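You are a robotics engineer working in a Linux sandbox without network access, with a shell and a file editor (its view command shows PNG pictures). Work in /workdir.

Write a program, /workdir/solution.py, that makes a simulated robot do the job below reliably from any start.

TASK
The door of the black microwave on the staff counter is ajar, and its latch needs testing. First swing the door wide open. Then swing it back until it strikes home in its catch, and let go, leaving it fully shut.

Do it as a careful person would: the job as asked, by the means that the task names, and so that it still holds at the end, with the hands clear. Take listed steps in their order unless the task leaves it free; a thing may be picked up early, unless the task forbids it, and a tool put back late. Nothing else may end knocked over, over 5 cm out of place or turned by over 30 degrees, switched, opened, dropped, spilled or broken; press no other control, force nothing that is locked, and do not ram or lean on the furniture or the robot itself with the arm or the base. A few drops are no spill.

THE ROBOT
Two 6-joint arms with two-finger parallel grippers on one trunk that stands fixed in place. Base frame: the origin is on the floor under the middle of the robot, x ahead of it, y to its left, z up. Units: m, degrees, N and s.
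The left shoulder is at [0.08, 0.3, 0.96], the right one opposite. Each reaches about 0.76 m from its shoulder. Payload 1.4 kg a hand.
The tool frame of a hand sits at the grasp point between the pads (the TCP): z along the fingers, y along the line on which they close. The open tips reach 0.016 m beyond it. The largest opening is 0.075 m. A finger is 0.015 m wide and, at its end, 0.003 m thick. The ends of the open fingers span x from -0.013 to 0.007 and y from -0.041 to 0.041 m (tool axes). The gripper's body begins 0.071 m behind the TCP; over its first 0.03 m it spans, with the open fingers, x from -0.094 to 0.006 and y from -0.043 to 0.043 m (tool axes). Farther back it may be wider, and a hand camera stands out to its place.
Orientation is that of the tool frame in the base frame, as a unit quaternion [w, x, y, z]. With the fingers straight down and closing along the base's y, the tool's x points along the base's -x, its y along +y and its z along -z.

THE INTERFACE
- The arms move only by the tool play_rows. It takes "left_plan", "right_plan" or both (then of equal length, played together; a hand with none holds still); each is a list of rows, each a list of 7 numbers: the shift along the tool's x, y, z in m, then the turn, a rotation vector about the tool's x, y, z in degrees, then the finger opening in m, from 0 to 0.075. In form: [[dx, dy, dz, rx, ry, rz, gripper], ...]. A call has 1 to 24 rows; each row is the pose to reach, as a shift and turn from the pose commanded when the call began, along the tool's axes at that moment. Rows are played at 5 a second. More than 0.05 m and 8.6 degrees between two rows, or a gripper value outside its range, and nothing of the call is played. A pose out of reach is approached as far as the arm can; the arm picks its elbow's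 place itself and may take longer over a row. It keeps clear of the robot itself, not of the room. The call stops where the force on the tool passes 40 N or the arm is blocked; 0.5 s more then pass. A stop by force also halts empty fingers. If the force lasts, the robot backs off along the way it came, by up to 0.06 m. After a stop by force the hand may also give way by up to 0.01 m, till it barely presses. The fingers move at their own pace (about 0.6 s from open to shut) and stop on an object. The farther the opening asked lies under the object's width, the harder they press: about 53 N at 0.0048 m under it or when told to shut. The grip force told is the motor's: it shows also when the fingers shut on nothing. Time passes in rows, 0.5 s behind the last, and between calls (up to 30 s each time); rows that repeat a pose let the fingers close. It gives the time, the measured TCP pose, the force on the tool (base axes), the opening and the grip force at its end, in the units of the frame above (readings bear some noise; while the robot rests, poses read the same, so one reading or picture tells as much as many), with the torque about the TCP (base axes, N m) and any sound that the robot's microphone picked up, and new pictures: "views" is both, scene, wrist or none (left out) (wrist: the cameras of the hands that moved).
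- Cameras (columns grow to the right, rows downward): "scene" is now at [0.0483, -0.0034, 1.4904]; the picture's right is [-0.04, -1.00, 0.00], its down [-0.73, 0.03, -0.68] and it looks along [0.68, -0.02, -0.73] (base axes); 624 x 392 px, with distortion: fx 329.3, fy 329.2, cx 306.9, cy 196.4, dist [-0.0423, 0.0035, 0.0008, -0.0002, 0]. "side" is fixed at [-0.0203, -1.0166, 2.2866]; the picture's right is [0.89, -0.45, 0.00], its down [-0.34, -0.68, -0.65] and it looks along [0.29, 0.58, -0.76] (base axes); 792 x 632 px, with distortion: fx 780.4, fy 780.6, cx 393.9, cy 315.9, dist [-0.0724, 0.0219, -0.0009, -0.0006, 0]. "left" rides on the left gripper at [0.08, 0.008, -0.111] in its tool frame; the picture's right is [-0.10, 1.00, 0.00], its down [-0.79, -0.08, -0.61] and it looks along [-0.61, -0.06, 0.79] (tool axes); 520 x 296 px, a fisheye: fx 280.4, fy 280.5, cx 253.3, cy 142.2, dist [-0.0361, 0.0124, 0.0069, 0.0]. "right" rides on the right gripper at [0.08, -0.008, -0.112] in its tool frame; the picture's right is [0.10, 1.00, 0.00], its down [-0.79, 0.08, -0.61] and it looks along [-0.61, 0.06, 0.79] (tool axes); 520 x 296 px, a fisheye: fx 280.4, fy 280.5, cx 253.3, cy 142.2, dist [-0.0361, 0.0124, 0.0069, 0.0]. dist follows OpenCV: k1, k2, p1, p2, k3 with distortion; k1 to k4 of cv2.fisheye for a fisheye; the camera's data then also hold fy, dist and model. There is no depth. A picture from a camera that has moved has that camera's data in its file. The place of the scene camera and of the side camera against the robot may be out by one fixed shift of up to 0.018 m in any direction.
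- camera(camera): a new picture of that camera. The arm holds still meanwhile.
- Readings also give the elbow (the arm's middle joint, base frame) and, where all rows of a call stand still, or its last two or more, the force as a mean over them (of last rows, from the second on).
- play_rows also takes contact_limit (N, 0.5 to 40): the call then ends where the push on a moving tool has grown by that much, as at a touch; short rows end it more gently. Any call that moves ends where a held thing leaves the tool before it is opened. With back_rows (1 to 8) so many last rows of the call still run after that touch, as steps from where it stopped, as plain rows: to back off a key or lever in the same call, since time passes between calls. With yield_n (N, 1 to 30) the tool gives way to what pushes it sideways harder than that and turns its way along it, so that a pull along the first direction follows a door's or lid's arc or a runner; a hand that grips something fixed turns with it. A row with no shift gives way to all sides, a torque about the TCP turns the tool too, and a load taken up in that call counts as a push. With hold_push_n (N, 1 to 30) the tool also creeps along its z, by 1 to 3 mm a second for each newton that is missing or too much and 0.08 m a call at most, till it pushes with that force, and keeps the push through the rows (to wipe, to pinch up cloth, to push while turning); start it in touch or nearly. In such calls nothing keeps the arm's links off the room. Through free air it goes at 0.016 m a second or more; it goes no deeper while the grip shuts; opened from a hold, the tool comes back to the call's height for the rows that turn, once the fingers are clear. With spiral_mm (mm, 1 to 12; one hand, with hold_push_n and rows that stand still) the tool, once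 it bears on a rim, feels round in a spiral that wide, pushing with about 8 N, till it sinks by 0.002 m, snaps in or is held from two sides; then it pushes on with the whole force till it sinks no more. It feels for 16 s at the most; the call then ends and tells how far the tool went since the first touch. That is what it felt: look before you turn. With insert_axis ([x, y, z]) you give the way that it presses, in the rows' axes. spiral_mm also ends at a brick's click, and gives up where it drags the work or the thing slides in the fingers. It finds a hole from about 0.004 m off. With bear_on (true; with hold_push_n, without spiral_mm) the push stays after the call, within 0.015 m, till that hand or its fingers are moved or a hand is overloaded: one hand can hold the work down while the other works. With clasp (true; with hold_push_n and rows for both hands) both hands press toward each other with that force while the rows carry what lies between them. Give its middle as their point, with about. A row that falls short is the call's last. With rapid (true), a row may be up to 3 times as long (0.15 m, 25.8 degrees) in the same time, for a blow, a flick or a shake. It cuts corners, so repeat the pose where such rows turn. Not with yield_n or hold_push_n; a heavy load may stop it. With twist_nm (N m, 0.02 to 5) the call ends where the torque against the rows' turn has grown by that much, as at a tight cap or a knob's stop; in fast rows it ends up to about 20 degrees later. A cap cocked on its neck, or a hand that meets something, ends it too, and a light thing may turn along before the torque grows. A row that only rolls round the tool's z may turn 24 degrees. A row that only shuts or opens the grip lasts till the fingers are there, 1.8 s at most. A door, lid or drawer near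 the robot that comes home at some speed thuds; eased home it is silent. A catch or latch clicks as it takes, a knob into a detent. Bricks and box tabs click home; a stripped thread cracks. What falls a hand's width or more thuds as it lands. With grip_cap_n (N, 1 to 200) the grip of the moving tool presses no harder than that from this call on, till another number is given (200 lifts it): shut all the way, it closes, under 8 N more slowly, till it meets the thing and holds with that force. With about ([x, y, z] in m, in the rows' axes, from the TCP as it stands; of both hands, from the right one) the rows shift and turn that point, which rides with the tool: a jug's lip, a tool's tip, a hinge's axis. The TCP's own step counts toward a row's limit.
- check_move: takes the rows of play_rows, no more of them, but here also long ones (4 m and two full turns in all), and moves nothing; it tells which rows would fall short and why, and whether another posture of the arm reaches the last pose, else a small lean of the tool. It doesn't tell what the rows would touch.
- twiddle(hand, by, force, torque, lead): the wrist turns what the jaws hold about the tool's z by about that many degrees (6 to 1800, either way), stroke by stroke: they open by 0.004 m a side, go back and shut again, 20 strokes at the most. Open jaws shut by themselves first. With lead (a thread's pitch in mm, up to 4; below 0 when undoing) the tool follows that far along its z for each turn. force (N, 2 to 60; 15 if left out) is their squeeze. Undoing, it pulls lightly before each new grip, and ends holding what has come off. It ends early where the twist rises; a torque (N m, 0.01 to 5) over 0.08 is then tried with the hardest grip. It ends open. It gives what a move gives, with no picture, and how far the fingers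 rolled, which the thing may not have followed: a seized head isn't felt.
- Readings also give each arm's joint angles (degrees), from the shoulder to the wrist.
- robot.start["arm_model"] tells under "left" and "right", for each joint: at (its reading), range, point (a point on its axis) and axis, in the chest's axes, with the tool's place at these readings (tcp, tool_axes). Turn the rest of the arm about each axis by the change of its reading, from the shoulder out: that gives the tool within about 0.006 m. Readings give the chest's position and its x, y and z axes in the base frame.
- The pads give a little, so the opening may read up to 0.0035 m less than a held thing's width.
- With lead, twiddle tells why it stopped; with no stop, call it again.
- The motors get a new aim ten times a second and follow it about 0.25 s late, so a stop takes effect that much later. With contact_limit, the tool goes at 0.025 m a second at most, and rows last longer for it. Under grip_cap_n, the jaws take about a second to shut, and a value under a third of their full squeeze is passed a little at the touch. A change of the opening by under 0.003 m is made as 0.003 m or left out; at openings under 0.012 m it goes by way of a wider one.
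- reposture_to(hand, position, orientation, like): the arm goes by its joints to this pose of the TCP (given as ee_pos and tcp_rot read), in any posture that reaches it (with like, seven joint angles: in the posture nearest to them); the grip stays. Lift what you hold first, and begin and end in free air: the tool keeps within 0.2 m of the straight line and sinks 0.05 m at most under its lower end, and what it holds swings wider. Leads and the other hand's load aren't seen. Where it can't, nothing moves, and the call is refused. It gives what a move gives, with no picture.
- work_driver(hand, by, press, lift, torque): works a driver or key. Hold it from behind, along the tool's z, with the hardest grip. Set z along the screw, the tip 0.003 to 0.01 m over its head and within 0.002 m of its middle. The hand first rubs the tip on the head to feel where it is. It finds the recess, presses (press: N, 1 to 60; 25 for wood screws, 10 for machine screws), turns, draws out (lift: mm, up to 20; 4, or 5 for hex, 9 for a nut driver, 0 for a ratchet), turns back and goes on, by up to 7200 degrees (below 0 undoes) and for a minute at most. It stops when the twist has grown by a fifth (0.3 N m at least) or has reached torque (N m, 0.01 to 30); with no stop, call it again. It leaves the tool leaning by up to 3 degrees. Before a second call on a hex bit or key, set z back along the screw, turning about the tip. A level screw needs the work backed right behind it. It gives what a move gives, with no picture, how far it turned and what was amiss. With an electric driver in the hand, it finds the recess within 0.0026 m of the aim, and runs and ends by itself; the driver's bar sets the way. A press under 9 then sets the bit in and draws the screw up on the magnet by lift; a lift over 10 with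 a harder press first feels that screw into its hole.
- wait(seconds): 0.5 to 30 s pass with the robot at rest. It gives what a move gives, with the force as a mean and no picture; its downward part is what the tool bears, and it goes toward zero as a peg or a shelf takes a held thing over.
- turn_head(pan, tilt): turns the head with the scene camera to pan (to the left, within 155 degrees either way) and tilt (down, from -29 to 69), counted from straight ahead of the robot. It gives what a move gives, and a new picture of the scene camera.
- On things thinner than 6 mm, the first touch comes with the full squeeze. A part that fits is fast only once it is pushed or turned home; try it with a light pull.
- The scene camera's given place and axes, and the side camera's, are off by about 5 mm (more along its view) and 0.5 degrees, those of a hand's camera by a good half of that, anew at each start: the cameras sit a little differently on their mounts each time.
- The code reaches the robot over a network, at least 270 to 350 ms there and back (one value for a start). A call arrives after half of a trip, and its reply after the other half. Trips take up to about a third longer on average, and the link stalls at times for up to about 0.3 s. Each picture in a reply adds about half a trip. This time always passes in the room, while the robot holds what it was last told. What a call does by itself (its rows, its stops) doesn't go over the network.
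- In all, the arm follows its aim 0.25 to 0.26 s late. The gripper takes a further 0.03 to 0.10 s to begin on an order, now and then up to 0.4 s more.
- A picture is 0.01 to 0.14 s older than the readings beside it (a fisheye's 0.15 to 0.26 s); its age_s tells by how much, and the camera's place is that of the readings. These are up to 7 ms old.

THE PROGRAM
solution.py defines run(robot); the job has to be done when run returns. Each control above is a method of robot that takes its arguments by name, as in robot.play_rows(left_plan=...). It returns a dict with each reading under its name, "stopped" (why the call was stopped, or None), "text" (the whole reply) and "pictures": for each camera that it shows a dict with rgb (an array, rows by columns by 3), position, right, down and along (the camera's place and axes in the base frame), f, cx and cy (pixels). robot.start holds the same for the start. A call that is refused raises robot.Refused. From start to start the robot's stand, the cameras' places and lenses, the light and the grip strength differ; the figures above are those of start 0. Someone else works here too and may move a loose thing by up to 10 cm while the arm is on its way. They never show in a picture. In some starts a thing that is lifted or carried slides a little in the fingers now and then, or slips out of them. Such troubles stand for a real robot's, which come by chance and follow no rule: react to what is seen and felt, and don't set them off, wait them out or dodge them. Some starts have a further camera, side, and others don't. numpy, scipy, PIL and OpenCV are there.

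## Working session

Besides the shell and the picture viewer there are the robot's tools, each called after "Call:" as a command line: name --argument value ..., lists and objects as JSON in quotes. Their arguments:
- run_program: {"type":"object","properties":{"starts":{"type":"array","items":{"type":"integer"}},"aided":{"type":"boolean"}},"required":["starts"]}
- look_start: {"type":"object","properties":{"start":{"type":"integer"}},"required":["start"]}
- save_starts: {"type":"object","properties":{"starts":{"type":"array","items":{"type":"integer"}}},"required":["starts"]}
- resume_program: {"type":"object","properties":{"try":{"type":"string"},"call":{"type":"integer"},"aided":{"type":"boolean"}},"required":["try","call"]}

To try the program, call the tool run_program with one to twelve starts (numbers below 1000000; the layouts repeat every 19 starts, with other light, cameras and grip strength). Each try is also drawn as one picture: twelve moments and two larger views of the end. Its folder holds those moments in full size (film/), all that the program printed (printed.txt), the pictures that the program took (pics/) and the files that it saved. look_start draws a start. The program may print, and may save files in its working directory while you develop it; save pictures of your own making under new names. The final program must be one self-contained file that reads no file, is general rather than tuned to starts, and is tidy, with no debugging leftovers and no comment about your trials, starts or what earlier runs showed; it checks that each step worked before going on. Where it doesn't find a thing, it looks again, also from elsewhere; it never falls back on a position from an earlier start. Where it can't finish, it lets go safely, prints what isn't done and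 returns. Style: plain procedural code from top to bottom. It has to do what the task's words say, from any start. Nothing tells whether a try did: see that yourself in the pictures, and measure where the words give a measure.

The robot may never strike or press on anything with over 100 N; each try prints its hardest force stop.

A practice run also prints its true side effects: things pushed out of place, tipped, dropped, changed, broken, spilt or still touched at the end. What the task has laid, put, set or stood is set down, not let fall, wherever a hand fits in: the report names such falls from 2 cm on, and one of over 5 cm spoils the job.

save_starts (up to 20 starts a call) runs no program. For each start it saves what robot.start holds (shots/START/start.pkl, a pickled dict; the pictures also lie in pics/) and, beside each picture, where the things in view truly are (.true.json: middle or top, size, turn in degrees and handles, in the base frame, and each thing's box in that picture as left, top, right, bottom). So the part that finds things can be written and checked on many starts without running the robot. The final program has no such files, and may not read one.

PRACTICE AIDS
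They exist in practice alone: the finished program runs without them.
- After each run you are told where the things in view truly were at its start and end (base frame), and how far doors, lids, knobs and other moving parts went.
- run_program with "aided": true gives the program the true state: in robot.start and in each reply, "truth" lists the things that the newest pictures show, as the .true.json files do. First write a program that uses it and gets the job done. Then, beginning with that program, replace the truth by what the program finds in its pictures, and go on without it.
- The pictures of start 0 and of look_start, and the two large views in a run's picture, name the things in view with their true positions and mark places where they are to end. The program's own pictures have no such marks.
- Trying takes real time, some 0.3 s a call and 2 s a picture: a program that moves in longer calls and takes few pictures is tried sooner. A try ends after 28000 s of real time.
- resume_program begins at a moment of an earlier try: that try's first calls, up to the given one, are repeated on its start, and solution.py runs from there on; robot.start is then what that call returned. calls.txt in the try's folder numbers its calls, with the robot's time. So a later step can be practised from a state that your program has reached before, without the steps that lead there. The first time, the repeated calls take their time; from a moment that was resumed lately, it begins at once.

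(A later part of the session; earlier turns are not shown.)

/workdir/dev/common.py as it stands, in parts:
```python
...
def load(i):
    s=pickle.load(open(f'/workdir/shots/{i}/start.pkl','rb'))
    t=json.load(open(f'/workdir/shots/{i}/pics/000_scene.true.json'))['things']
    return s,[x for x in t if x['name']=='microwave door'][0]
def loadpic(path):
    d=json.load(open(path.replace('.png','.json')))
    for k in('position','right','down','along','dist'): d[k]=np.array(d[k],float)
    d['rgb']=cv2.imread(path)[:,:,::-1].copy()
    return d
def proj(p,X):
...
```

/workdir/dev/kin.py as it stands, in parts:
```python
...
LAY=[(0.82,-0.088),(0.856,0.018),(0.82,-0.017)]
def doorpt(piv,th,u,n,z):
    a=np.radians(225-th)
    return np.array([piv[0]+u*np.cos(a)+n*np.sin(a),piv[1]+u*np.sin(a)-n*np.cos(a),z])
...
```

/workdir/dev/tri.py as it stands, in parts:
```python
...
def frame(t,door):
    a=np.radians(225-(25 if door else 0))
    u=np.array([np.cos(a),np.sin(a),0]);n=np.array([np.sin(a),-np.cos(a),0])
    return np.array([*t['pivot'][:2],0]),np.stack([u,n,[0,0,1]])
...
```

```bash
cd /workdir; cat > solution.py <<'EOF'
import numpy as np
from scipy.spatial.transform import Rotation as Rot
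def aim(h,pitch=0):
    h,pitch=np.radians([h,pitch])
    z=np.array([np.cos(h)*np.cos(pitch),np.sin(h)*np.cos(pitch),-np.sin(pitch)])
    y=np.array([-np.sin(h),np.cos(h),0])
    return np.stack([np.cross(y,z),y,z],1)
def quat(R):
    return [float(v) for v in Rot.from_matrix(R).as_quat(scalar_first=True)]
def run(robot):
    door=[t for t in robot.start['truth'] if t['name']=='microwave door'][0]
    piv=door['pivot']
    def pt(th,u=.317,n=.039,z=1.035):
        a=np.radians(225-th)
        return np.array([piv[0]+u*np.cos(a)+n*np.sin(a),piv[1]+u*np.sin(a)-n*np.cos(a),z])
    cmd={}
    def show(tag,r,h):
        P,R=cmd[h]
        Rm=Rot.from_quat(r[h+'_tcp_rot'],scalar_first=True).as_matrix()
        d=[t for t in r.get('truth',[]) if t['name']=='microwave door']
        print(tag,'t',r['t'],'err',((np.array(r[h+'_ee_pos'])-P)*1000).round(1),Rot.from_matrix(Rm@R.T).as_rotvec(degrees=True).round(1),'F',r[h+'_contact_force'],'gap',r[h+'_finger_gap'],r[h+'_grip_force'],r[h+'_joint angles'],r['stopped'],d and d[0]['now'],{k:v for k,v in r.items() if 'sound' in k})
    def play(h,poses,g,tag='',**kw):
        P,R=cmd[h]
        rows=[[*map(float,R.T@(p-P)),*map(float,Rot.from_matrix(R.T@r).as_rotvec(degrees=True)),g] for p,r in poses]
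        r=robot.play_rows(**{h+'_plan':rows},**kw)
        cmd[h]=poses[-1];show(tag,r,h);return r
    def line(h,p,r,g,n,tag='',**kw):
        P,R=cmd[h];v=Rot.from_matrix(R.T@r).as_rotvec()
        return play(h,[(P+(p-P)*k/n,R@Rot.from_rotvec(v*k/n).as_matrix()) for k in range(1,n+1)],g,tag,**kw)
    h='left'
    R=aim(-35,10);P=pt(25)-.16*R[:,2]
    r=robot.reposture_to(hand=h,position=[float(v) for v in P],orientation=quat(R));cmd[h]=(P,R);print(r['text']);show('repost',r,h)
    robot.camera(camera='left')
    R=aim(-35,0)
    r=line(h,pt(25)-.10*R[:,2],R,.075,5,'near',views='both');print(r['text'],r.keys())
    line(h,pt(25)-.05*R[:,2],R,.06,5,'near',views='wrist')
    line(h,pt(25),R,.05,5,'at',views='both')
    line(h,pt(25),R,0,6,'grip',views='both',grip_cap_n=15)
    al=lambda th:np.interp(th,[0,25,95],[5,35,82])
    th=25
    for nxt in (40,60,80,93,70,45,20,10):
        ths=np.linspace(th,nxt,9)[1:];th=nxt
        play(h,[(pt(t),aim(-45-t+al(t))) for t in ths],0,f'th{th}',views='both')
    r=play(h,[(pt(t),aim(-45-t+al(t))) for t in (8,6,4,3,2,1,0)],0,'shut',views='both');print(r['text'])
    r=play(h,[(pt(t),aim(-45-t+al(t))) for t in (-1,-2,-2)],0,'shut',views='both');print(r['text'])
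    P,R=cmd[h]
    line(h,P,R,.05,4,'open')
    line(h,P-.12*R[:,2],R,.05,6,'back',views='both')
EOF
```

```text
(no output)
```

Call:
run_program --starts '[2]' --aided true

```text
start 2: the program ran to its end; ended at 45 s after 18 calls; force stops 0; side effects: none; picture: runs/002_start2/film.png
truly, at the start (base frame, m): microwave door middle [0.664, -0.089, 1.041], turned to 25.0 degrees (shut 0.0, open 100.0); microwave timer dial middle [0.527, -0.291, 0.997], turned to -0.0 degrees (shut 0.0, open 300.0); microwave power dial middle [0.527, -0.291, 1.094], turned to 180.0 degrees (shut 0.0, open 180.0)
truly, at the end (base frame, m): microwave door middle [0.685, -0.124, 1.041], turned to 11.2 degrees (shut 0.0, open 100.0); microwave timer dial middle [0.527, -0.291, 0.997], turned to -0.0 degrees (shut 0.0, open 300.0); microwave power dial middle [0.527, -0.291, 1.094], turned to 180.0 degrees (shut 0.0, open 180.0); microwave turntable middle [0.82, -0.272, 0.948], turned to 0.0 degrees (shut 0.0, open 90.0)
truly, parts that move: microwave door turns from 0 (shut) to 100 (open) degrees: 25 at the start, 4.1 to 25 on the way, 11.2 at the end; microwave timer dial turns from 0 (shut) to 300 (open) degrees: -0 at the start, -0 to -0 on the way, -0 at the end; microwave power dial turns from 0 (shut) to 180 (open) degrees: 180 at the start, 180 to 180 on the way, 180 at the end; microwave turntable turns from 0 (shut) to 90 (open) degrees: 0 at the start, 0 to 0 on the way, 0 at the end
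.1 -0.3] F [-2.9, 1.7, 0.5] gap 0.0 9.4 [27.7, 11.5, 0.0, 125.4, -47.3, 75.8, 0.3] None 23.0 {}
th20 t 32.8 err [-0.3  2.5  3.5] [-0.3 -0.4 -0.1] F [-4.5, 4.9, -0.8] gap 0.0 9.9 [44.4, 29.2, 0.0, 100.4, -40.1, 98.4, -0.1] None 17.8 {}
th10 t 35.6 err [0.3 4.  5.5] [-0.4 -0.3  0.5] F [-5.4, 5.9, -0.1] gap 0.0 9.5 [46.2, 39.4, 0.0, 83.1, -33.0, 98.7, 0.0] None 15.8 {}
shut t 38.2 err [1.5 3.8 6. ] [-0.2 -0.2  0.9] F [-8.1, 7.6, -0.6] gap 0.0 9.5 [46.8, 53.3, 0.0, 58.3, -21.9, 97.6, 0.0] None 6.3 {}
t: 38.2
left_ee_pos: [0.5698, -0.2098, 1.041]
left_tcp_rot: [0.668, 0.236, 0.665, -0.238]
left_contact_force: [-8.1, 7.6, -0.6]
left_torque: [-0.07, -0.05, 0.07]
left_finger_gap: 0.0
left_grip_force: 9.5
left_joint angles: [46.8, 53.3, 0.0, 58.3, -21.9, 97.6, 0.0]
left_elbow: [0.2189, 0.131, 1.1179]
right_ee_pos: [0.3068, -0.3004, 0.8847]
right_tcp_rot: [0.003, 0.0, 1.0, 0.003]
right_contact_force: [0.4, -0.5, 0.0]
right_torque: [0.01, -0.01, -0.01]
right_finger_gap: 0.075
right_grip_force: 0.0
right_joint angles: [-0.3, 7.9, 0.0, 118.3, 53.5, 89.6, -0.3]
right_elbow: [0.116, -0.3, 1.222]
left joints allow a turn about the tool's z of: [110.0, -110.0]
chest position: [0.0, -0.0001, 0.9601]
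chest axes: [[1.0, 0.0, 0.0], [0.0, 1.0, 0.0], [0.0, 0.0, 1.0]]
head pan, tilt: [0.3, 42.1]
shut t 40.0 err [0.  2.  6.1] [-0.3 -0.3 -0.1] F [-5.5, 6.1, -0.5] gap 0.0 8.9 [47.3, 57.1, 0.0, 51.2, -18.9, 99.2, 0.0] None 4.2 {}
t: 40.0
left_ee_pos: [0.5753, -0.2202, 1.0411]
left_tcp_rot: [0.671, 0.23, 0.666, -0.232]
left_contact_force: [-5.5, 6.1, -0.5]
left_torque: [-0.02, -0.03, -0.07]
left_finger_gap: 0.0
left_grip_force: 8.9
left_joint angles: [47.3, 57.1, 0.0, 51.2, -18.9, 99.2, 0.0]
left_elbow: [0.2241, 0.1221, 1.103]
right_ee_pos: [0.3068, -0.3004, 0.8847]
right_tcp_rot: [0.003, 0.0, 1.0, 0.003]
right_contact_force: [-1.0, -0.9, 0.1]
right_torque: [-0.01, 0.0, 0.01]
right_finger_gap: 0.075
right_grip_force: 0.1
right_joint angles: [-0.3, 7.9, 0.0, 118.3, 53.5, 89.6, -0.3]
right_elbow: [0.116, -0.3, 1.222]
left joints allow a turn about the tool's z of: [110.0, -110.0]
chest position: [0.0, -0.0001, 0.9601]
chest axes: [[1.0, 0.0, 0.0], [0.0, 1.0, 0.0], [0.0, 0.0, 1.0]]
head pan, tilt: [0.3, 42.1]
open t 42.4 err [-12.2 -10.7   6. ] [-0.5 -0.1 -2.1] F [-6.0, 2.8, -0.1] gap 0.0496 0.0 [48.5, 57.3, 0.0, 50.9, -18.5, 98.4, 0.3] None 4.1 {}
back t 44.5 err [ 1.6 -1.7 -6. ] [ 0.3  0.7 -0.2] F [5.9, -5.7, -1.1] gap 0.0498 0.0 [49.9, 30.4, 0.0, 99.6, -39.2, 101.7, 0.3] None 11.2 {}
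```

```bash
cd /workdir; ls runs/002_start2 runs/002_start2/pics | head -90; grep -E "^(repost|near|at|grip|th|shut|open|back|dict)" runs/002_start2/printed.txt; cat runs/002_start2/calls.txt | cut -c1-200
```

```text
runs/002_start2:
calls.txt
film
film.png
pics
printed.txt
solution.py

runs/002_start2/pics:
000_left.json
000_left.png
000_right.json
000_right.png
000_scene.json
000_scene.png
000_side.json
000_side.png
002_left.json
002_left.png
003_left.json
003_left.png
003_scene.json
003_scene.png
004_left.json
004_left.png
005_left.json
005_left.png
005_scene.json
005_scene.png
006_left.json
006_left.png
006_scene.json
006_scene.png
007_left.json
007_left.png
007_scene.json
007_scene.png
008_left.json
008_left.png
008_scene.json
008_scene.png
009_left.json
009_left.png
009_scene.json
009_scene.png
010_left.json
010_left.png
010_scene.json
010_scene.png
011_left.json
011_left.png
011_scene.json
011_scene.png
012_left.json
012_left.png
012_scene.json
012_scene.png
013_left.json
013_left.png
013_scene.json
013_scene.png
014_left.json
014_left.png
014_scene.json
014_scene.png
015_left.json
015_left.png
015_scene.json
015_scene.png
016_left.json
016_left.png
016_scene.json
016_scene.png
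018_left.json
018_left.png
018_scene.json
018_scene.png
repost t 1.5 err [ 0.5 -2.1  0.3] [-0.4  0.2 -0.3] F [2.5, -2.0, 0.7] gap 0.075 0.1 [47.3, -10.8, 0.0, 131.1, -20.2, 101.8, 2.5] None 25.0 {}
near t 3.8 err [-2.3  0.2 -0.5] [0.1 0.6 0.4] F [-1.8, -0.6, 2.0] gap 0.075 0.0 [46.0, 5.6, 0.0, 132.3, -47.3, 101.4, 0.3] None 25.0 {}
near t 6.0 err [-3.6  0.2  2.1] [-0.3  0.  -0.1] F [-4.2, 4.1, 0.0] gap 0.06 0.2 [44.6, 15.1, 0.0, 120.9, -46.2, 99.6, 0.2] None 25.0 {}
at t 8.0 err [-3.1  0.8  3.9] [-0.3 -0.2  0.2] F [-6.7, 4.9, -0.2] gap 0.0499 0.0 [43.5, 24.5, 0.0, 107.5, -42.4, 98.7, 0.1] None 25.0 {}
grip t 13.2 err [-0.8  2.3  0.8] [ 0.2 -0.   0.3] F [-0.6, 2.1, 1.1] gap 0.0 9.3 [43.1, 24.8, 0.0, 107.3, -42.0, 98.4, -0.1] None 23.0 {}
th40 t 16.0 err [ 1.5 -1.6 -4.6] [0.6 0.7 0.2] F [3.7, -2.1, -0.8] gap 0.0 9.3 [32.7, 15.0, 0.0, 121.7, -45.7, 83.0, -0.1] None 23.0 {}
th60 t 18.8 err [-1.8 -0.9 -3.8] [0.3 0.5 0.1] F [-2.5, 0.2, -3.0] gap 0.0 9.5 [12.7, 11.6, 0.0, 126.1, -47.0, 56.4, -0.2] None 23.0 {}
th80 t 21.6 err [-1.5 -1.6  2.4] [ 0.3 -0.3  0.3] F [-6.5, -1.4, 0.2] gap 0.0 9.8 [-3.7, 23.6, 0.0, 108.6, -42.1, 33.5, -0.5] None 23.0 {}
th93 t 24.4 err [-2.5 -2.   2.8] [ 0.1 -0.1  0. ] F [-3.4, -2.3, 1.3] gap 0.0 9.3 [-9.6, 37.5, 0.0, 86.5, -33.9, 23.1, -0.4] None 23.0 {}
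th70 t 27.2 err [ 0.5  0.4 -3.5] [-0.2  0.5 -0.2] F [6.1, 1.2, 0.3] gap 0.0 9.3 [3.0, 17.0, 0.0, 119.4, -46.2, 43.2, 0.4] None 23.0 {}
th45 t 30.0 err [-2.7  0.3  3.2] [-0.4 -0.1 -0.3] F [-2.9, 1.7, 0.5] gap 0.0 9.4 [27.7, 11.5, 0.0, 125.4, -47.3, 75.8, 0.3] None 23.0 {}
th20 t 32.8 err [-0.3  2.5  3.5] [-0.3 -0.4 -0.1] F [-4.5, 4.9, -0.8] gap 0.0 9.9 [44.4, 29.2, 0.0, 100.4, -40.1, 98.4, -0.1] None 17.8 {}
th10 t 35.6 err [0.3 4.  5.5] [-0.4 -0.3  0.5] F [-5.4, 5.9, -0.1] gap 0.0 9.5 [46.2, 39.4, 0.0, 83.1, -33.0, 98.7, 0.0] None 15.8 {}
shut t 38.2 err [1.5 3.8 6. ] [-0.2 -0.2  0.9] F [-8.1, 7.6, -0.6] gap 0.0 9.5 [46.8, 53.3, 0.0, 58.3, -21.9, 97.6, 0.0] None 6.3 {}
shut t 40.0 err [0.  2.  6.1] [-0.3 -0.3 -0.1] F [-5.5, 6.1, -0.5] gap 0.0 8.9 [47.3, 57.1, 0.0, 51.2, -18.9, 99.2, 0.0] None 4.2 {}
open t 42.4 err [-12.2 -10.7   6. ] [-0.5 -0.1 -2.1] F [-6.0, 2.8, -0.1] gap 0.0496 0.0 [48.5, 57.3, 0.0, 50.9, -18.5, 98.4, 0.3] None 4.1 {}
back t 44.5 err [ 1.6 -1.7 -6. ] [ 0.3  0.7 -0.2] F [5.9, -5.7, -1.1] gap 0.0498 0.0 [49.9, 30.4, 0.0, 99.6, -39.2, 101.7, 0.3] None 11.2 {}
1 1.5 s reposture_to
2 1.8 s camera
3 3.8 s play_rows
4 6.0 s play_rows
5 8.0 s play_rows
6 13.2 s play_rows
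7 16.0 s play_rows
8 18.8 s play_rows
9 21.6 s play_rows
10 24.4 s play_rows
11 27.2 s play_rows
12 30.0 s play_rows
13 32.8 s play_rows
14 35.6 s play_rows
15 38.2 s play_rows
16 40.0 s play_rows
17 42.4 s play_rows
18 44.5 s play_rows
```

View /workdir/runs/002_start2/film.png

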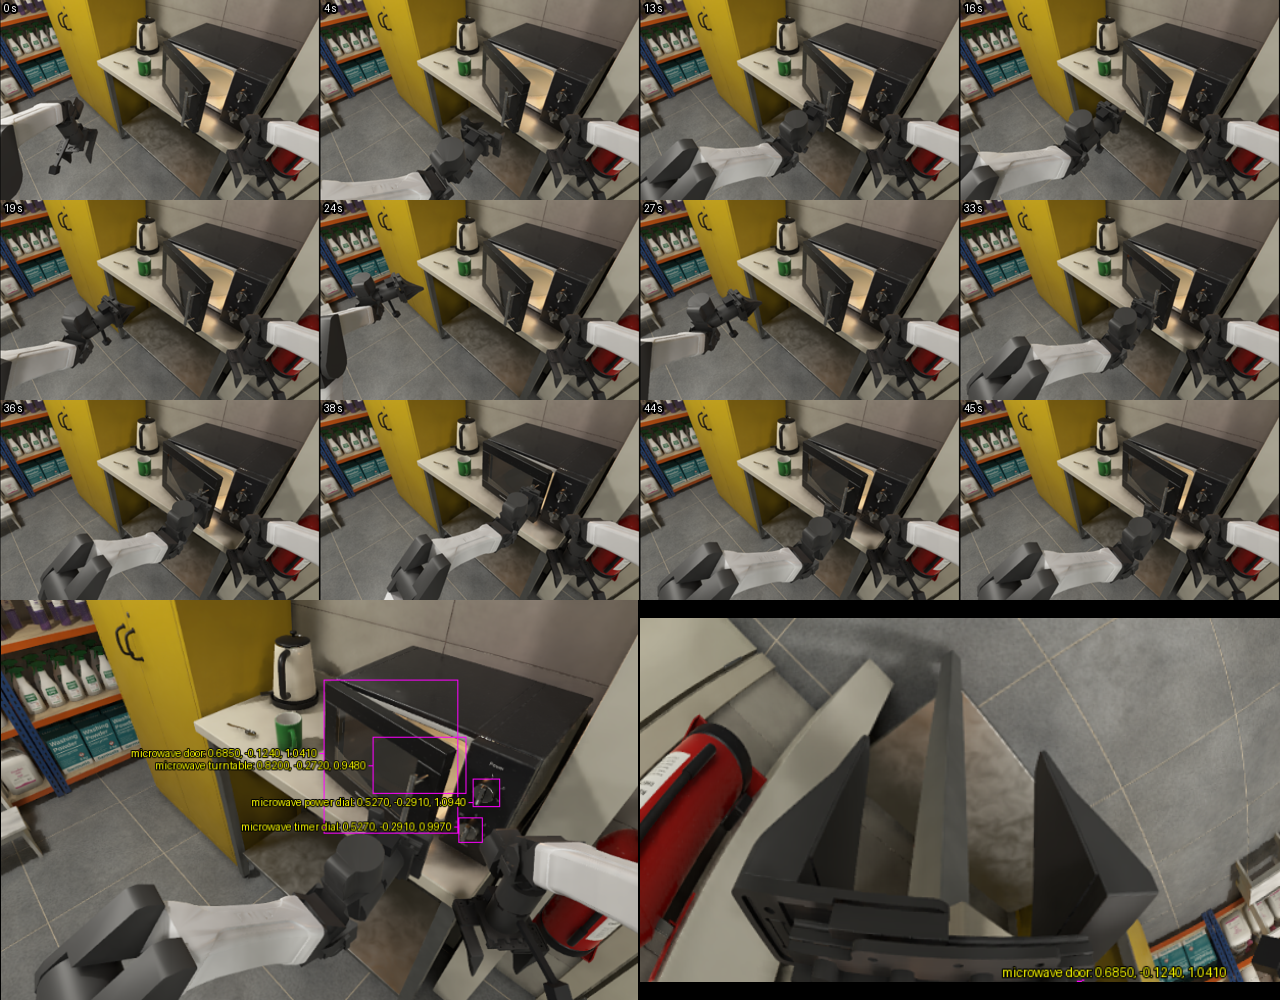

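```bash
cd /workdir; python3 -c "
import sys;sys.path.insert(0,'dev')
from kin import *
ims=[]
for k in (2,3,4,5,6,15):
    p=loadpic(f'runs/002_start2/pics/{k:03d}_left.png');im=cv2.resize(p['rgb'][:,:,::-1],None,fx=1.8,fy=1.8,interpolation=cv2.INTER_CUBIC)
    im=(255*(im/255.)**.7).astype(np.uint8)
    for a,b in [((.317,.039,.96),(.317,.039,1.125)),((.342,0,.92),(.342,0,1.17)),((0,0,1.17),(.342,0,1.17))]:
        X=np.linspace(doorpt(LAY[2],25 if k<10 else 6.3,*a),doorpt(LAY[2],25 if k<10 else 6.3,*b),20)
        for q in proj(p,X): cv2.circle(im,tuple(int(v) for v in (q+.5)*1.8),2,(0,255,0),-1)
    ims.append(im)
cv2.imwrite('/tmp/a.png',np.vstack([np.hstack(ims[r*2:r*2+2]) for r in range(3)]))
"
```

```text
(no output)
```

View /tmp/a.png

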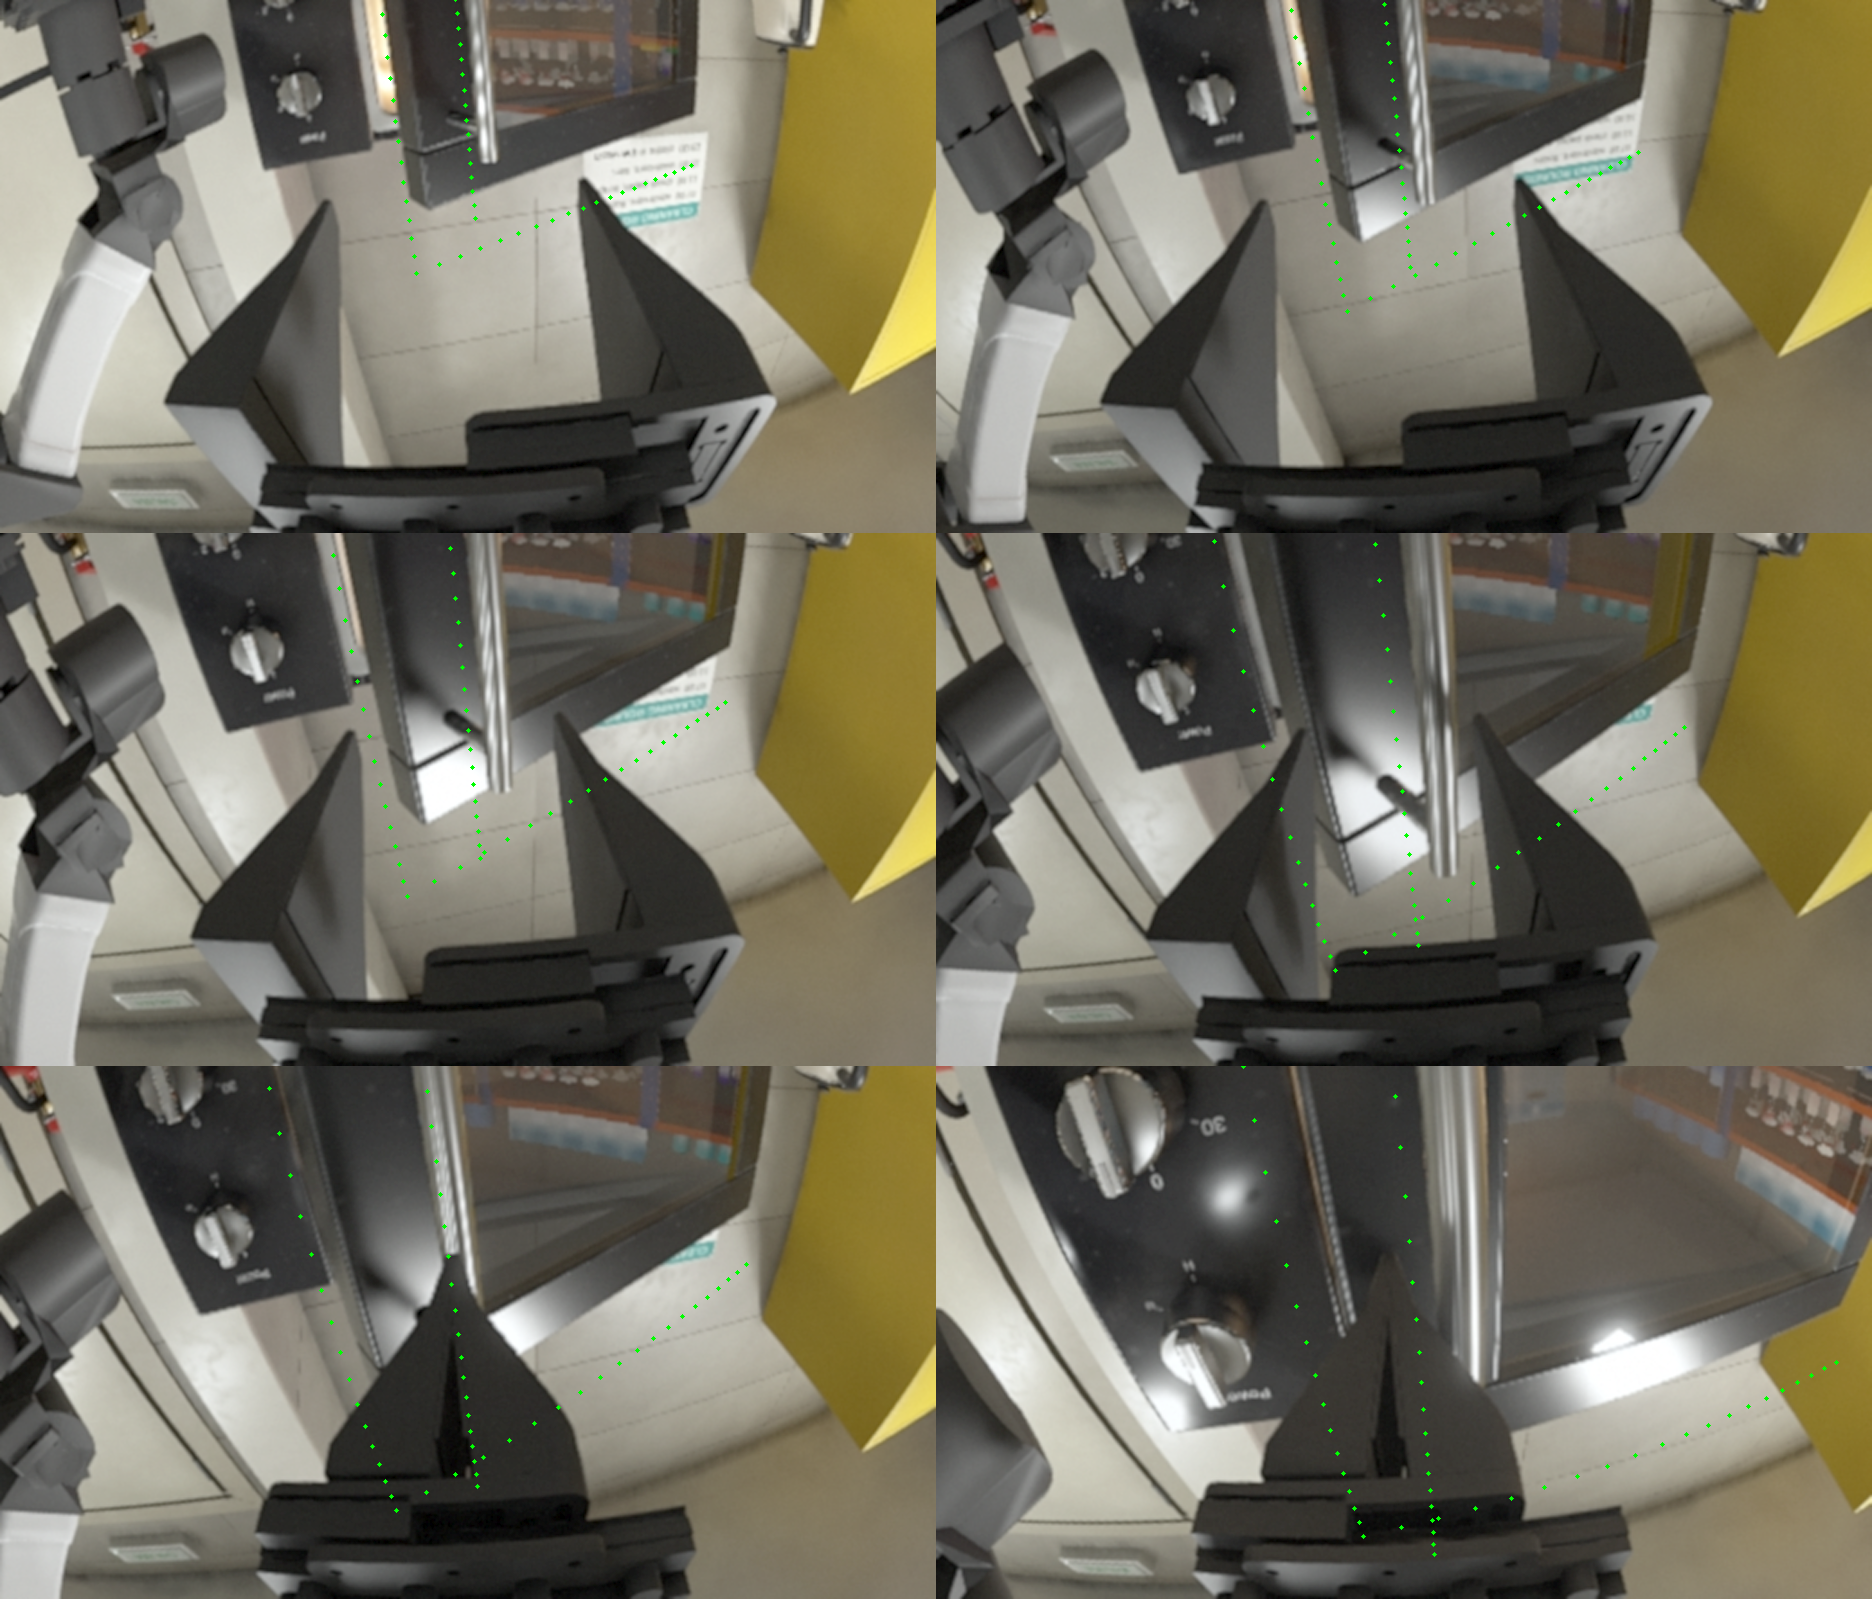

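```bash
cd /workdir; cat > dev/vision.py <<'EOF'
import itertools

import cv2
import numpy as np
from scipy.spatial.transform import Rotation

# The oven's frame: origin at the foot of the hinge, x along the front toward the dials, y inward, z up.
# Each part is a box: (low corner, high corner, swings with the door, tone).
DARK, LIGHT, MIXED = -1, 1, 0
PARTS = [
    ((0.000, 0.000, 0.000), (0.342, 0.027, 0.250), True, DARK),       # door
    ((0.346, 0.000, 0.000), (0.453, 0.030, 0.250), False, DARK),      # dial panel
    ((0.000, 0.030, 0.000), (0.453, 0.355, 0.250), False, DARK),      # case
    ((0.020, 0.029, 0.015), (0.346, 0.031, 0.235), False, LIGHT),     # lit mouth with its pale rim
    ((0.309, -0.047, 0.035), (0.325, -0.030, 0.207), True, MIXED),    # chrome handle
]


def pose(position=(0, 0, 0), turn=(0, 0, 0)):
    """4 x 4 pose from a position and a rotation vector in degrees."""
    T = np.eye(4)
    T[:3, :3] = Rotation.from_rotvec(np.array(turn, float), degrees=True).as_matrix()
    T[:3, 3] = position
    return T


def apply(T, points):
    return np.asarray(points, float) @ T[:3, :3].T + T[:3, 3]


def unit(v):
    return v / (np.linalg.norm(v, axis=-1, keepdims=True) + 1e-12)


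def door_pose(oven, angle):
    return oven @ pose(turn=(0, 0, -angle))


def tool_pose(reply, hand):
    w, x, y, z = reply[hand + "_tcp_rot"]
    return pose(reply[hand + "_ee_pos"], Rotation.from_quat([x, y, z, w]).as_rotvec(degrees=True))


def project(picture, points):
    """Pixels of points in the base frame; those behind the camera land far outside the picture."""
    rel = np.asarray(points, float) - picture["position"]
    x, y, z = rel @ picture["right"], rel @ picture["down"], rel @ picture["along"]
    k = picture["dist"]
    r = np.hypot(x, y) + 1e-12
    off = np.arctan2(r, z)
    if picture["model"] == "fisheye":
        s = off * (1 + k[0] * off ** 2 + k[1] * off ** 4 + k[2] * off ** 6 + k[3] * off ** 8) / r
        a, b = x * s, y * s
    else:
        x, y = np.array([x, y]) * np.tan(np.minimum(off, 1.15)) / r
        r2 = x * x + y * y
        s = 1 + k[0] * r2 + k[1] * r2 ** 2 + k[4] * r2 ** 3
        a = x * s + 2 * k[2] * x * y + k[3] * (r2 + 2 * x * x)
        b = y * s + 2 * k[3] * x * y + k[2] * (r2 + 2 * y * y)
    return np.stack([picture["cx"] + picture["f"] * a, picture["cy"] + picture["fy"] * b], -1)


def arm_balls(reply, hand, own_camera):
    """Balls (x, y, z, radius) that cover an arm, or only its gripper for that hand's own camera."""
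    T = tool_pose(reply, hand)
    half = reply[hand + "_finger_gap"] / 2
    if own_camera:
        links = [((-0.003, s * (half + 0.001), 0.014, 0.006), (-0.035, s * (half + 0.006), -0.06, 0.026)) for s in (-1, 1)]
        links.append(((-0.02, -0.05, -0.085, 0.028), (-0.02, 0.05, -0.085, 0.028)))
        return np.vstack([np.linspace([*apply(T, a[:3]), a[3]], [*apply(T, b[:3]), b[3]], 14) for a, b in links])
    shoulder = [0.08, 0.3 if hand == "left" else -0.3, 0.96, 0.06]
    elbow = [*reply[hand + "_elbow"], 0.075]
    wrist = [*apply(T, (-0.043, 0, -0.21)), 0.08]
    palm = [*apply(T, (-0.04, 0, -0.09)), 0.08]
    links = [(shoulder, elbow), (elbow, wrist), (wrist, palm), (palm, [*T[:3, 3], 0.02 + half]),
             (palm, [*apply(T, (0.08, 0, -0.11)), 0.035])]
    return np.vstack([np.linspace(a, b, 8) for a, b in links])


def make_view(reply, camera):
    """A picture with its grey levels and a mask of the pixels that the robot doesn't cover."""
    view = dict(reply["pictures"][camera])
    grey = cv2.GaussianBlur(np.asarray(view["rgb"], np.float32).mean(2), (0, 0), 0.8)
    view["grey"] = grey / np.percentile(grey, 90)
    view["free"] = np.ones(grey.shape, np.float32)
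    ring = np.radians(np.arange(0, 360, 30))[:, None]
    for hand in ("left", "right"):
        for *centre, radius in arm_balls(reply, hand, hand == camera):
            sight = centre - view["position"]
            if unit(sight) @ view["along"] > 0.3:
                a = unit(np.cross(sight, view["down"]))
                rim = centre + radius * (np.cos(ring) * a + np.sin(ring) * unit(np.cross(sight, a)))
                cv2.fillPoly(view["free"], [project(view, rim).round().astype(np.int32)], 0)
    return view


def edge_samples():
    """Points along the edges of the oven's boxes, with the edges' directions and whether they swing."""
    samples = []
    for low, high, swings, tone in PARTS:
        for a, b in itertools.combinations(np.array(list(itertools.product(*zip(low, high)))), 2):
            length = np.linalg.norm(b - a)
            if tone != MIXED and np.count_nonzero(b - a) == 1 and length > 0.02:
                n = int(length / 0.009)
                samples += [[*(a + (b - a) * (i + 0.5) / n), *unit(b - a), swings] for i in range(n)]
    return np.array(samples)


EDGES = edge_samples()


def place_edges(edges, oven, angle):
    """Points and directions of edge samples in the base frame."""
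    door = door_pose(oven, angle)
    swings = edges[:, 6:] > 0
    return (np.where(swings, apply(door, edges[:, :3]), apply(oven, edges[:, :3])),
            np.where(swings, edges[:, 3:6] @ door[:3, :3].T, edges[:, 3:6] @ oven[:3, :3].T))


def tones(eye, points, oven, angle):
    """The tone that the model shows along the lines of sight through these points."""
    nearest = np.full(len(points), np.inf)
    seen = np.full(len(points), LIGHT)
    for low, high, swings, tone in PARTS:
        back = np.linalg.inv(door_pose(oven, angle) if swings else oven)
        start = apply(back, eye)
        way = apply(back, points) - start + 1e-12
        t0, t1 = (low - start) / way, (high - start) / way
        enter, leave = np.minimum(t0, t1).max(1), np.maximum(t0, t1).min(1)
        hit = (enter < leave) & (enter > 0) & (enter < nearest)
        nearest[hit], seen[hit] = enter[hit], tone
    return seen


def sample(image, pixels):
    pixels = pixels.astype(np.float32)
    return cv2.remap(image, pixels[..., 0], pixels[..., 1], cv2.INTER_LINEAR)


def outline(view, oven, angle):
    """The edge samples that should show as a step from dark to light: samples, pixels, normals."""
    points, ways = place_edges(EDGES, oven, angle)
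    sight = points - view["position"]
    across = unit(np.cross(sight, ways)) * np.linalg.norm(sight, axis=1, keepdims=True) / view["f"]
    steps = np.array([-2.5, -0.1, 0.1, 2.5])[:, None, None]
    seen = tones(view["position"], (points + steps * across).reshape(-1, 3), oven, angle).reshape(4, -1)
    pixels = project(view, points)
    keep = (abs(seen[2] + seen[3] - seen[0] - seen[1]) == 4) & (sample(view["free"], pixels[None])[0] > 0.99)
    normals = unit(project(view, points + 0.001 * ways) - pixels) @ [[0, 1], [-1, 0]]
    normals *= (seen[3] * np.sign(np.sum(normals * (project(view, points + across) - pixels), 1)))[:, None]
    return EDGES[keep], pixels[keep], normals[keep]


def find_steps(view, pixels, normals, reach):
    """For each pixel the best dark-to-light step within reach along its normal: offset, strength (0 to 1)."""
    offsets = np.arange(-reach - 2, reach + 2.1, 0.5)
    lines = pixels[:, None] + offsets[:, None] * normals[:, None]
    grey, free = sample(view["grey"], lines), sample(view["free"], lines)
    dark, light = grey[:, :-8], grey[:, 8:]
    slope = grey[:, 5:-3] - grey[:, 3:-5]
    peak = (slope >= np.roll(slope, 1, 1)) & (slope >= np.roll(slope, -1, 1))
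    peak[:, [0, -1]] = False
    strength = np.clip((light - dark) / (light + dark + 0.1) / 0.25, 0, 1) * np.clip((0.7 - dark) / 0.25, 0, 1)
    strength *= peak * (free[:, :-8] > 0.99) * (free[:, 8:] > 0.99)
    best = np.argmax(strength * np.exp(-0.5 * (offsets[4:-4] / reach) ** 2), 1)
    return offsets[4:-4][best], strength[np.arange(len(best)), best]


def nudged(oven, angle, centre, change):
    """The oven shifted, turned about centre and with its door swung by the seven numbers of change."""
    return pose(centre + change[:3], change[3:6]) @ pose(-centre) @ oven, angle + change[6]


def fit(view, oven, angle, centre, spread, change, reaches):
    """Draws the model's outline onto the picture's edges; spread is how far each number of change may stray."""
    change = np.array(change, float)
    probes = np.diag([1e-4] * 3 + [0.01] * 4)
    for reach in reaches:
        edges, pixels, normals = outline(view, *nudged(oven, angle, centre, change))
        if len(edges) < 15:
            break
        offsets, strength = find_steps(view, pixels, normals, reach)
        moved = [project(view, place_edges(edges, *nudged(oven, angle, centre, change + d))[0]) for d in probes]
        J = np.sum((moved - pixels) * normals, 2).T / probes.diagonal()
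        step = np.zeros(7)
        for scale in (reach, reach / 2, reach / 4):
            w = strength / (1 + ((offsets - J @ step) / scale) ** 2) ** 2 / (2 * reach)
            step = np.linalg.solve(J.T * w @ J + np.diag(spread ** -2.0), J.T * w @ offsets - change / spread ** 2)
        change += step
    return change


def agreement(view, oven, angle):
    """Which outline samples the picture bears out (0 to 1 each), and which of them belong to the door."""
    edges, pixels, normals = outline(view, oven, angle)
    if not len(edges):
        return np.zeros(1), np.ones(1, bool)
    offsets, strength = find_steps(view, pixels, normals, 2)
    return np.minimum(2 * strength, 1) * (abs(offsets) <= 1), edges[:, 6] > 0


def best_fit(view, starts, spread):
    """Fits from each start (oven, angle, centre, change), then finishes the most promising fits."""
    for reaches, kept in (((20, 16, 12, 8, 6, 4), 4), ((6, 4, 4, 3, 2, 2), 1)):
        starts = [(*s[:3], fit(view, *s[:3], spread, s[3], reaches)) for s in starts]
        starts.sort(key=lambda s: -np.sum(agreement(view, *nudged(*s))[0] - 0.4))
        starts = starts[:kept]
    return nudged(*starts[0])


def search_oven(view):
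    """Fits the oven to the broadest dark patches of a head picture."""
    dark = cv2.medianBlur(np.uint8((view["grey"] < 0.42) & (view["free"] > 0)), 5)
    depth = cv2.distanceTransform(np.pad(dark, 1), cv2.DIST_L2, 3)[1:-1, 1:-1]
    starts = []
    for _ in range(3):
        row, col = np.unravel_index(depth.argmax(), depth.shape)
        cv2.circle(depth, (int(col), int(row)), 70, 0, -1)
        sight = unit(view["along"] + (view["right"] * (col - view["cx"]) + view["down"] * (row - view["cy"])) / view["f"])
        bearing = np.degrees(np.arctan2(sight[1], sight[0]))
        for distance, slant, angle in itertools.product((0.75, 0.95), (-45, -15, 15, 45), (20, 50)):
            centre = view["position"] + distance * sight
            oven = pose(centre, (0, 0, bearing - 90 + slant)) @ pose((-0.23, -0.17, -0.25))
            starts.append((oven, angle, centre, np.zeros(7)))
    return best_fit(view, starts, np.array([0.3, 0.3, 0.3, 0.6, 0.6, 40, 30]))
EOF
cat > dev/t_head.py <<'EOF'
from common import load,LAYS
from vision import *
import time,sys
def draw(view,oven,angle,sc=2):
    im=cv2.resize(view['rgb'][:,:,::-1].copy(),None,fx=sc,fy=sc,interpolation=cv2.INTER_CUBIC)
    m=cv2.resize(view['free'],None,fx=sc,fy=sc)<.5
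    im[m]=im[m]*.7+np.array([70,0,0])
    e,px,n=outline(view,oven,angle);ok,_=agreement(view,oven,angle)
    for q,o in zip(px,ok): cv2.circle(im,tuple(int(v) for v in (q+.5)*sc),1,(0,255,0) if o>.5 else (0,0,255),-1)
    return im
if __name__=='__main__':
  ims=[]
  for i in (map(int,sys.argv[1:]) if sys.argv[1:] else range(19)):
    s,t=load(i);v=make_view(s,'scene');t0=time.time()
    oven,angle=search_oven(v);ok,d=agreement(v,oven,angle)
    e=Rotation.from_matrix(oven[:3,:3]).as_euler('zyx',degrees=True)
    h=apply(door_pose(oven,angle),(.317,-.0385,.119))
    print(i,((oven[:3,3]-[*t['pivot'][:2],.922])*1000).round(0),e.round(1),round(angle,1),'handle',((h-t['handles'][0])*1000).round(0),len(ok),ok.mean().round(2),ok[d].mean().round(2),round(time.time()-t0,1))
    ims.append(draw(v,oven,angle,1.5))
  while len(ims)<4: ims.append(ims[0]*0)
  cv2.imwrite('/tmp/a.png',np.vstack([np.hstack(ims[r*2:r*2+2]) for r in range(2)]))
EOF
echo "LAYS=[(0.82,-0.088),(0.856,0.018),(0.82,-0.017)]" >> dev/common.py; cd dev; python3 t_head.py
```

```text
0 [-3. -3. -5.] [-133.3   -0.     0. ] 25.9 handle [-2. -7. -5.] 298 0.85 1.0 1.9
1 [-62.  11.   2.] [-1.264e+02  1.000e-01  0.000e+00] 29.9 handle [-56.  -9.   3.] 385 0.5 0.32 2.0
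2 [ 5. -3. -8.] [-1.305e+02 -2.000e-01  1.000e-01] 28.0 handle [  6. -11.  -9.] 310 0.62 0.85 2.0
3 [-12.  -1.   4.] [-1.34e+02 -3.00e-01  1.00e-01] 26.2 handle [-13.   0.   2.] 295 0.84 0.99 2.0
4 [ 7. -7. -8.] [-1.347e+02  0.000e+00  1.000e-01] 25.4 handle [ 6. -8. -8.] 287 0.78 0.95 2.0
5 [ 39.   5. -23.] [-1.276e+02 -0.000e+00  1.000e-01] 30.5 handle [ 41.  -5. -23.] 311 0.54 0.75 1.9
6 [-17.  -9.   9.] [-1.375e+02 -1.000e-01 -6.000e-01] 23.5 handle [-18.  -2.   9.] 293 0.8 0.89 2.0
7 [2. 7. 6.] [-134.3   -0.2    0.2] 25.2 handle [2. 4. 4.] 328 0.85 0.93 2.2
8 [14.  5. -8.] [-1.311e+02 -3.000e-01 -1.000e-01] 28.2 handle [14.  3. -9.] 315 0.62 0.88 2.2
9 [-115. -146.   -1.] [-138.8    0.    -0. ] 8.1 handle [ -91. -215.   -0.] 195 0.36 0.32 2.1
10 [ 2. -1. -6.] [-1.349e+02 -1.000e-01 -2.000e-01] 25.5 handle [ 1.  1. -6.] 329 0.8 0.93 2.2
11 [-64.   7.   0.] [-130.    -0.     0.2] 26.2 handle [-59. -13.  -0.] 341 0.53 0.32 2.2
12 [9. 1. 2.] [-1.356e+02 -1.000e-01  2.000e-01] 24.6 handle [8. 2. 1.] 306 0.87 0.92 2.2
13 [  8.   2. -24.] [-130.     0.     0.4] 28.8 handle [ 10.  -4. -25.] 309 0.56 0.79 2.3
14 [-12.  14.   8.] [-135.6   -0.     0.2] 24.6 handle [-12.  15.   7.] 293 0.85 0.91 2.2
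15 [-814.   68. -351.] [-114.4    0.    -0. ] 20.0 handle [-752.  -59. -351.] 63 0.13 nan 2.1
16 [ 23.  -3. -18.] [-1.292e+02 -1.000e-01  0.000e+00] 29.1 handle [ 25. -11. -18.] 291 0.64 0.84 2.2
17 [ 28.   6. -23.] [-128.7    0.     0.3] 29.6 handle [ 30.  -3. -23.] 316 0.55 0.77 2.2
18 [-59.   9.  13.] [-130.2    0.     0.5] 28.6 handle [-57.   2.  12.] 330 0.61 0.43 2.2/workdir/dev/t_head.py:18: RuntimeWarning: Mean of empty slice.
  print(i,((oven[:3,3]-[*t['pivot'][:2],.922])*1000).round(0),e.round(1),round(angle,1),'handle',((h-t['handles'][0])*1000).round(0),len(ok),ok.mean().round(2),ok[d].mean().round(2),round(time.time()-t0,1))
numpy/_core/_methods.py:144: RuntimeWarning: invalid value encountered in divide
  ret = ret.dtype.type(ret / rcount)
```

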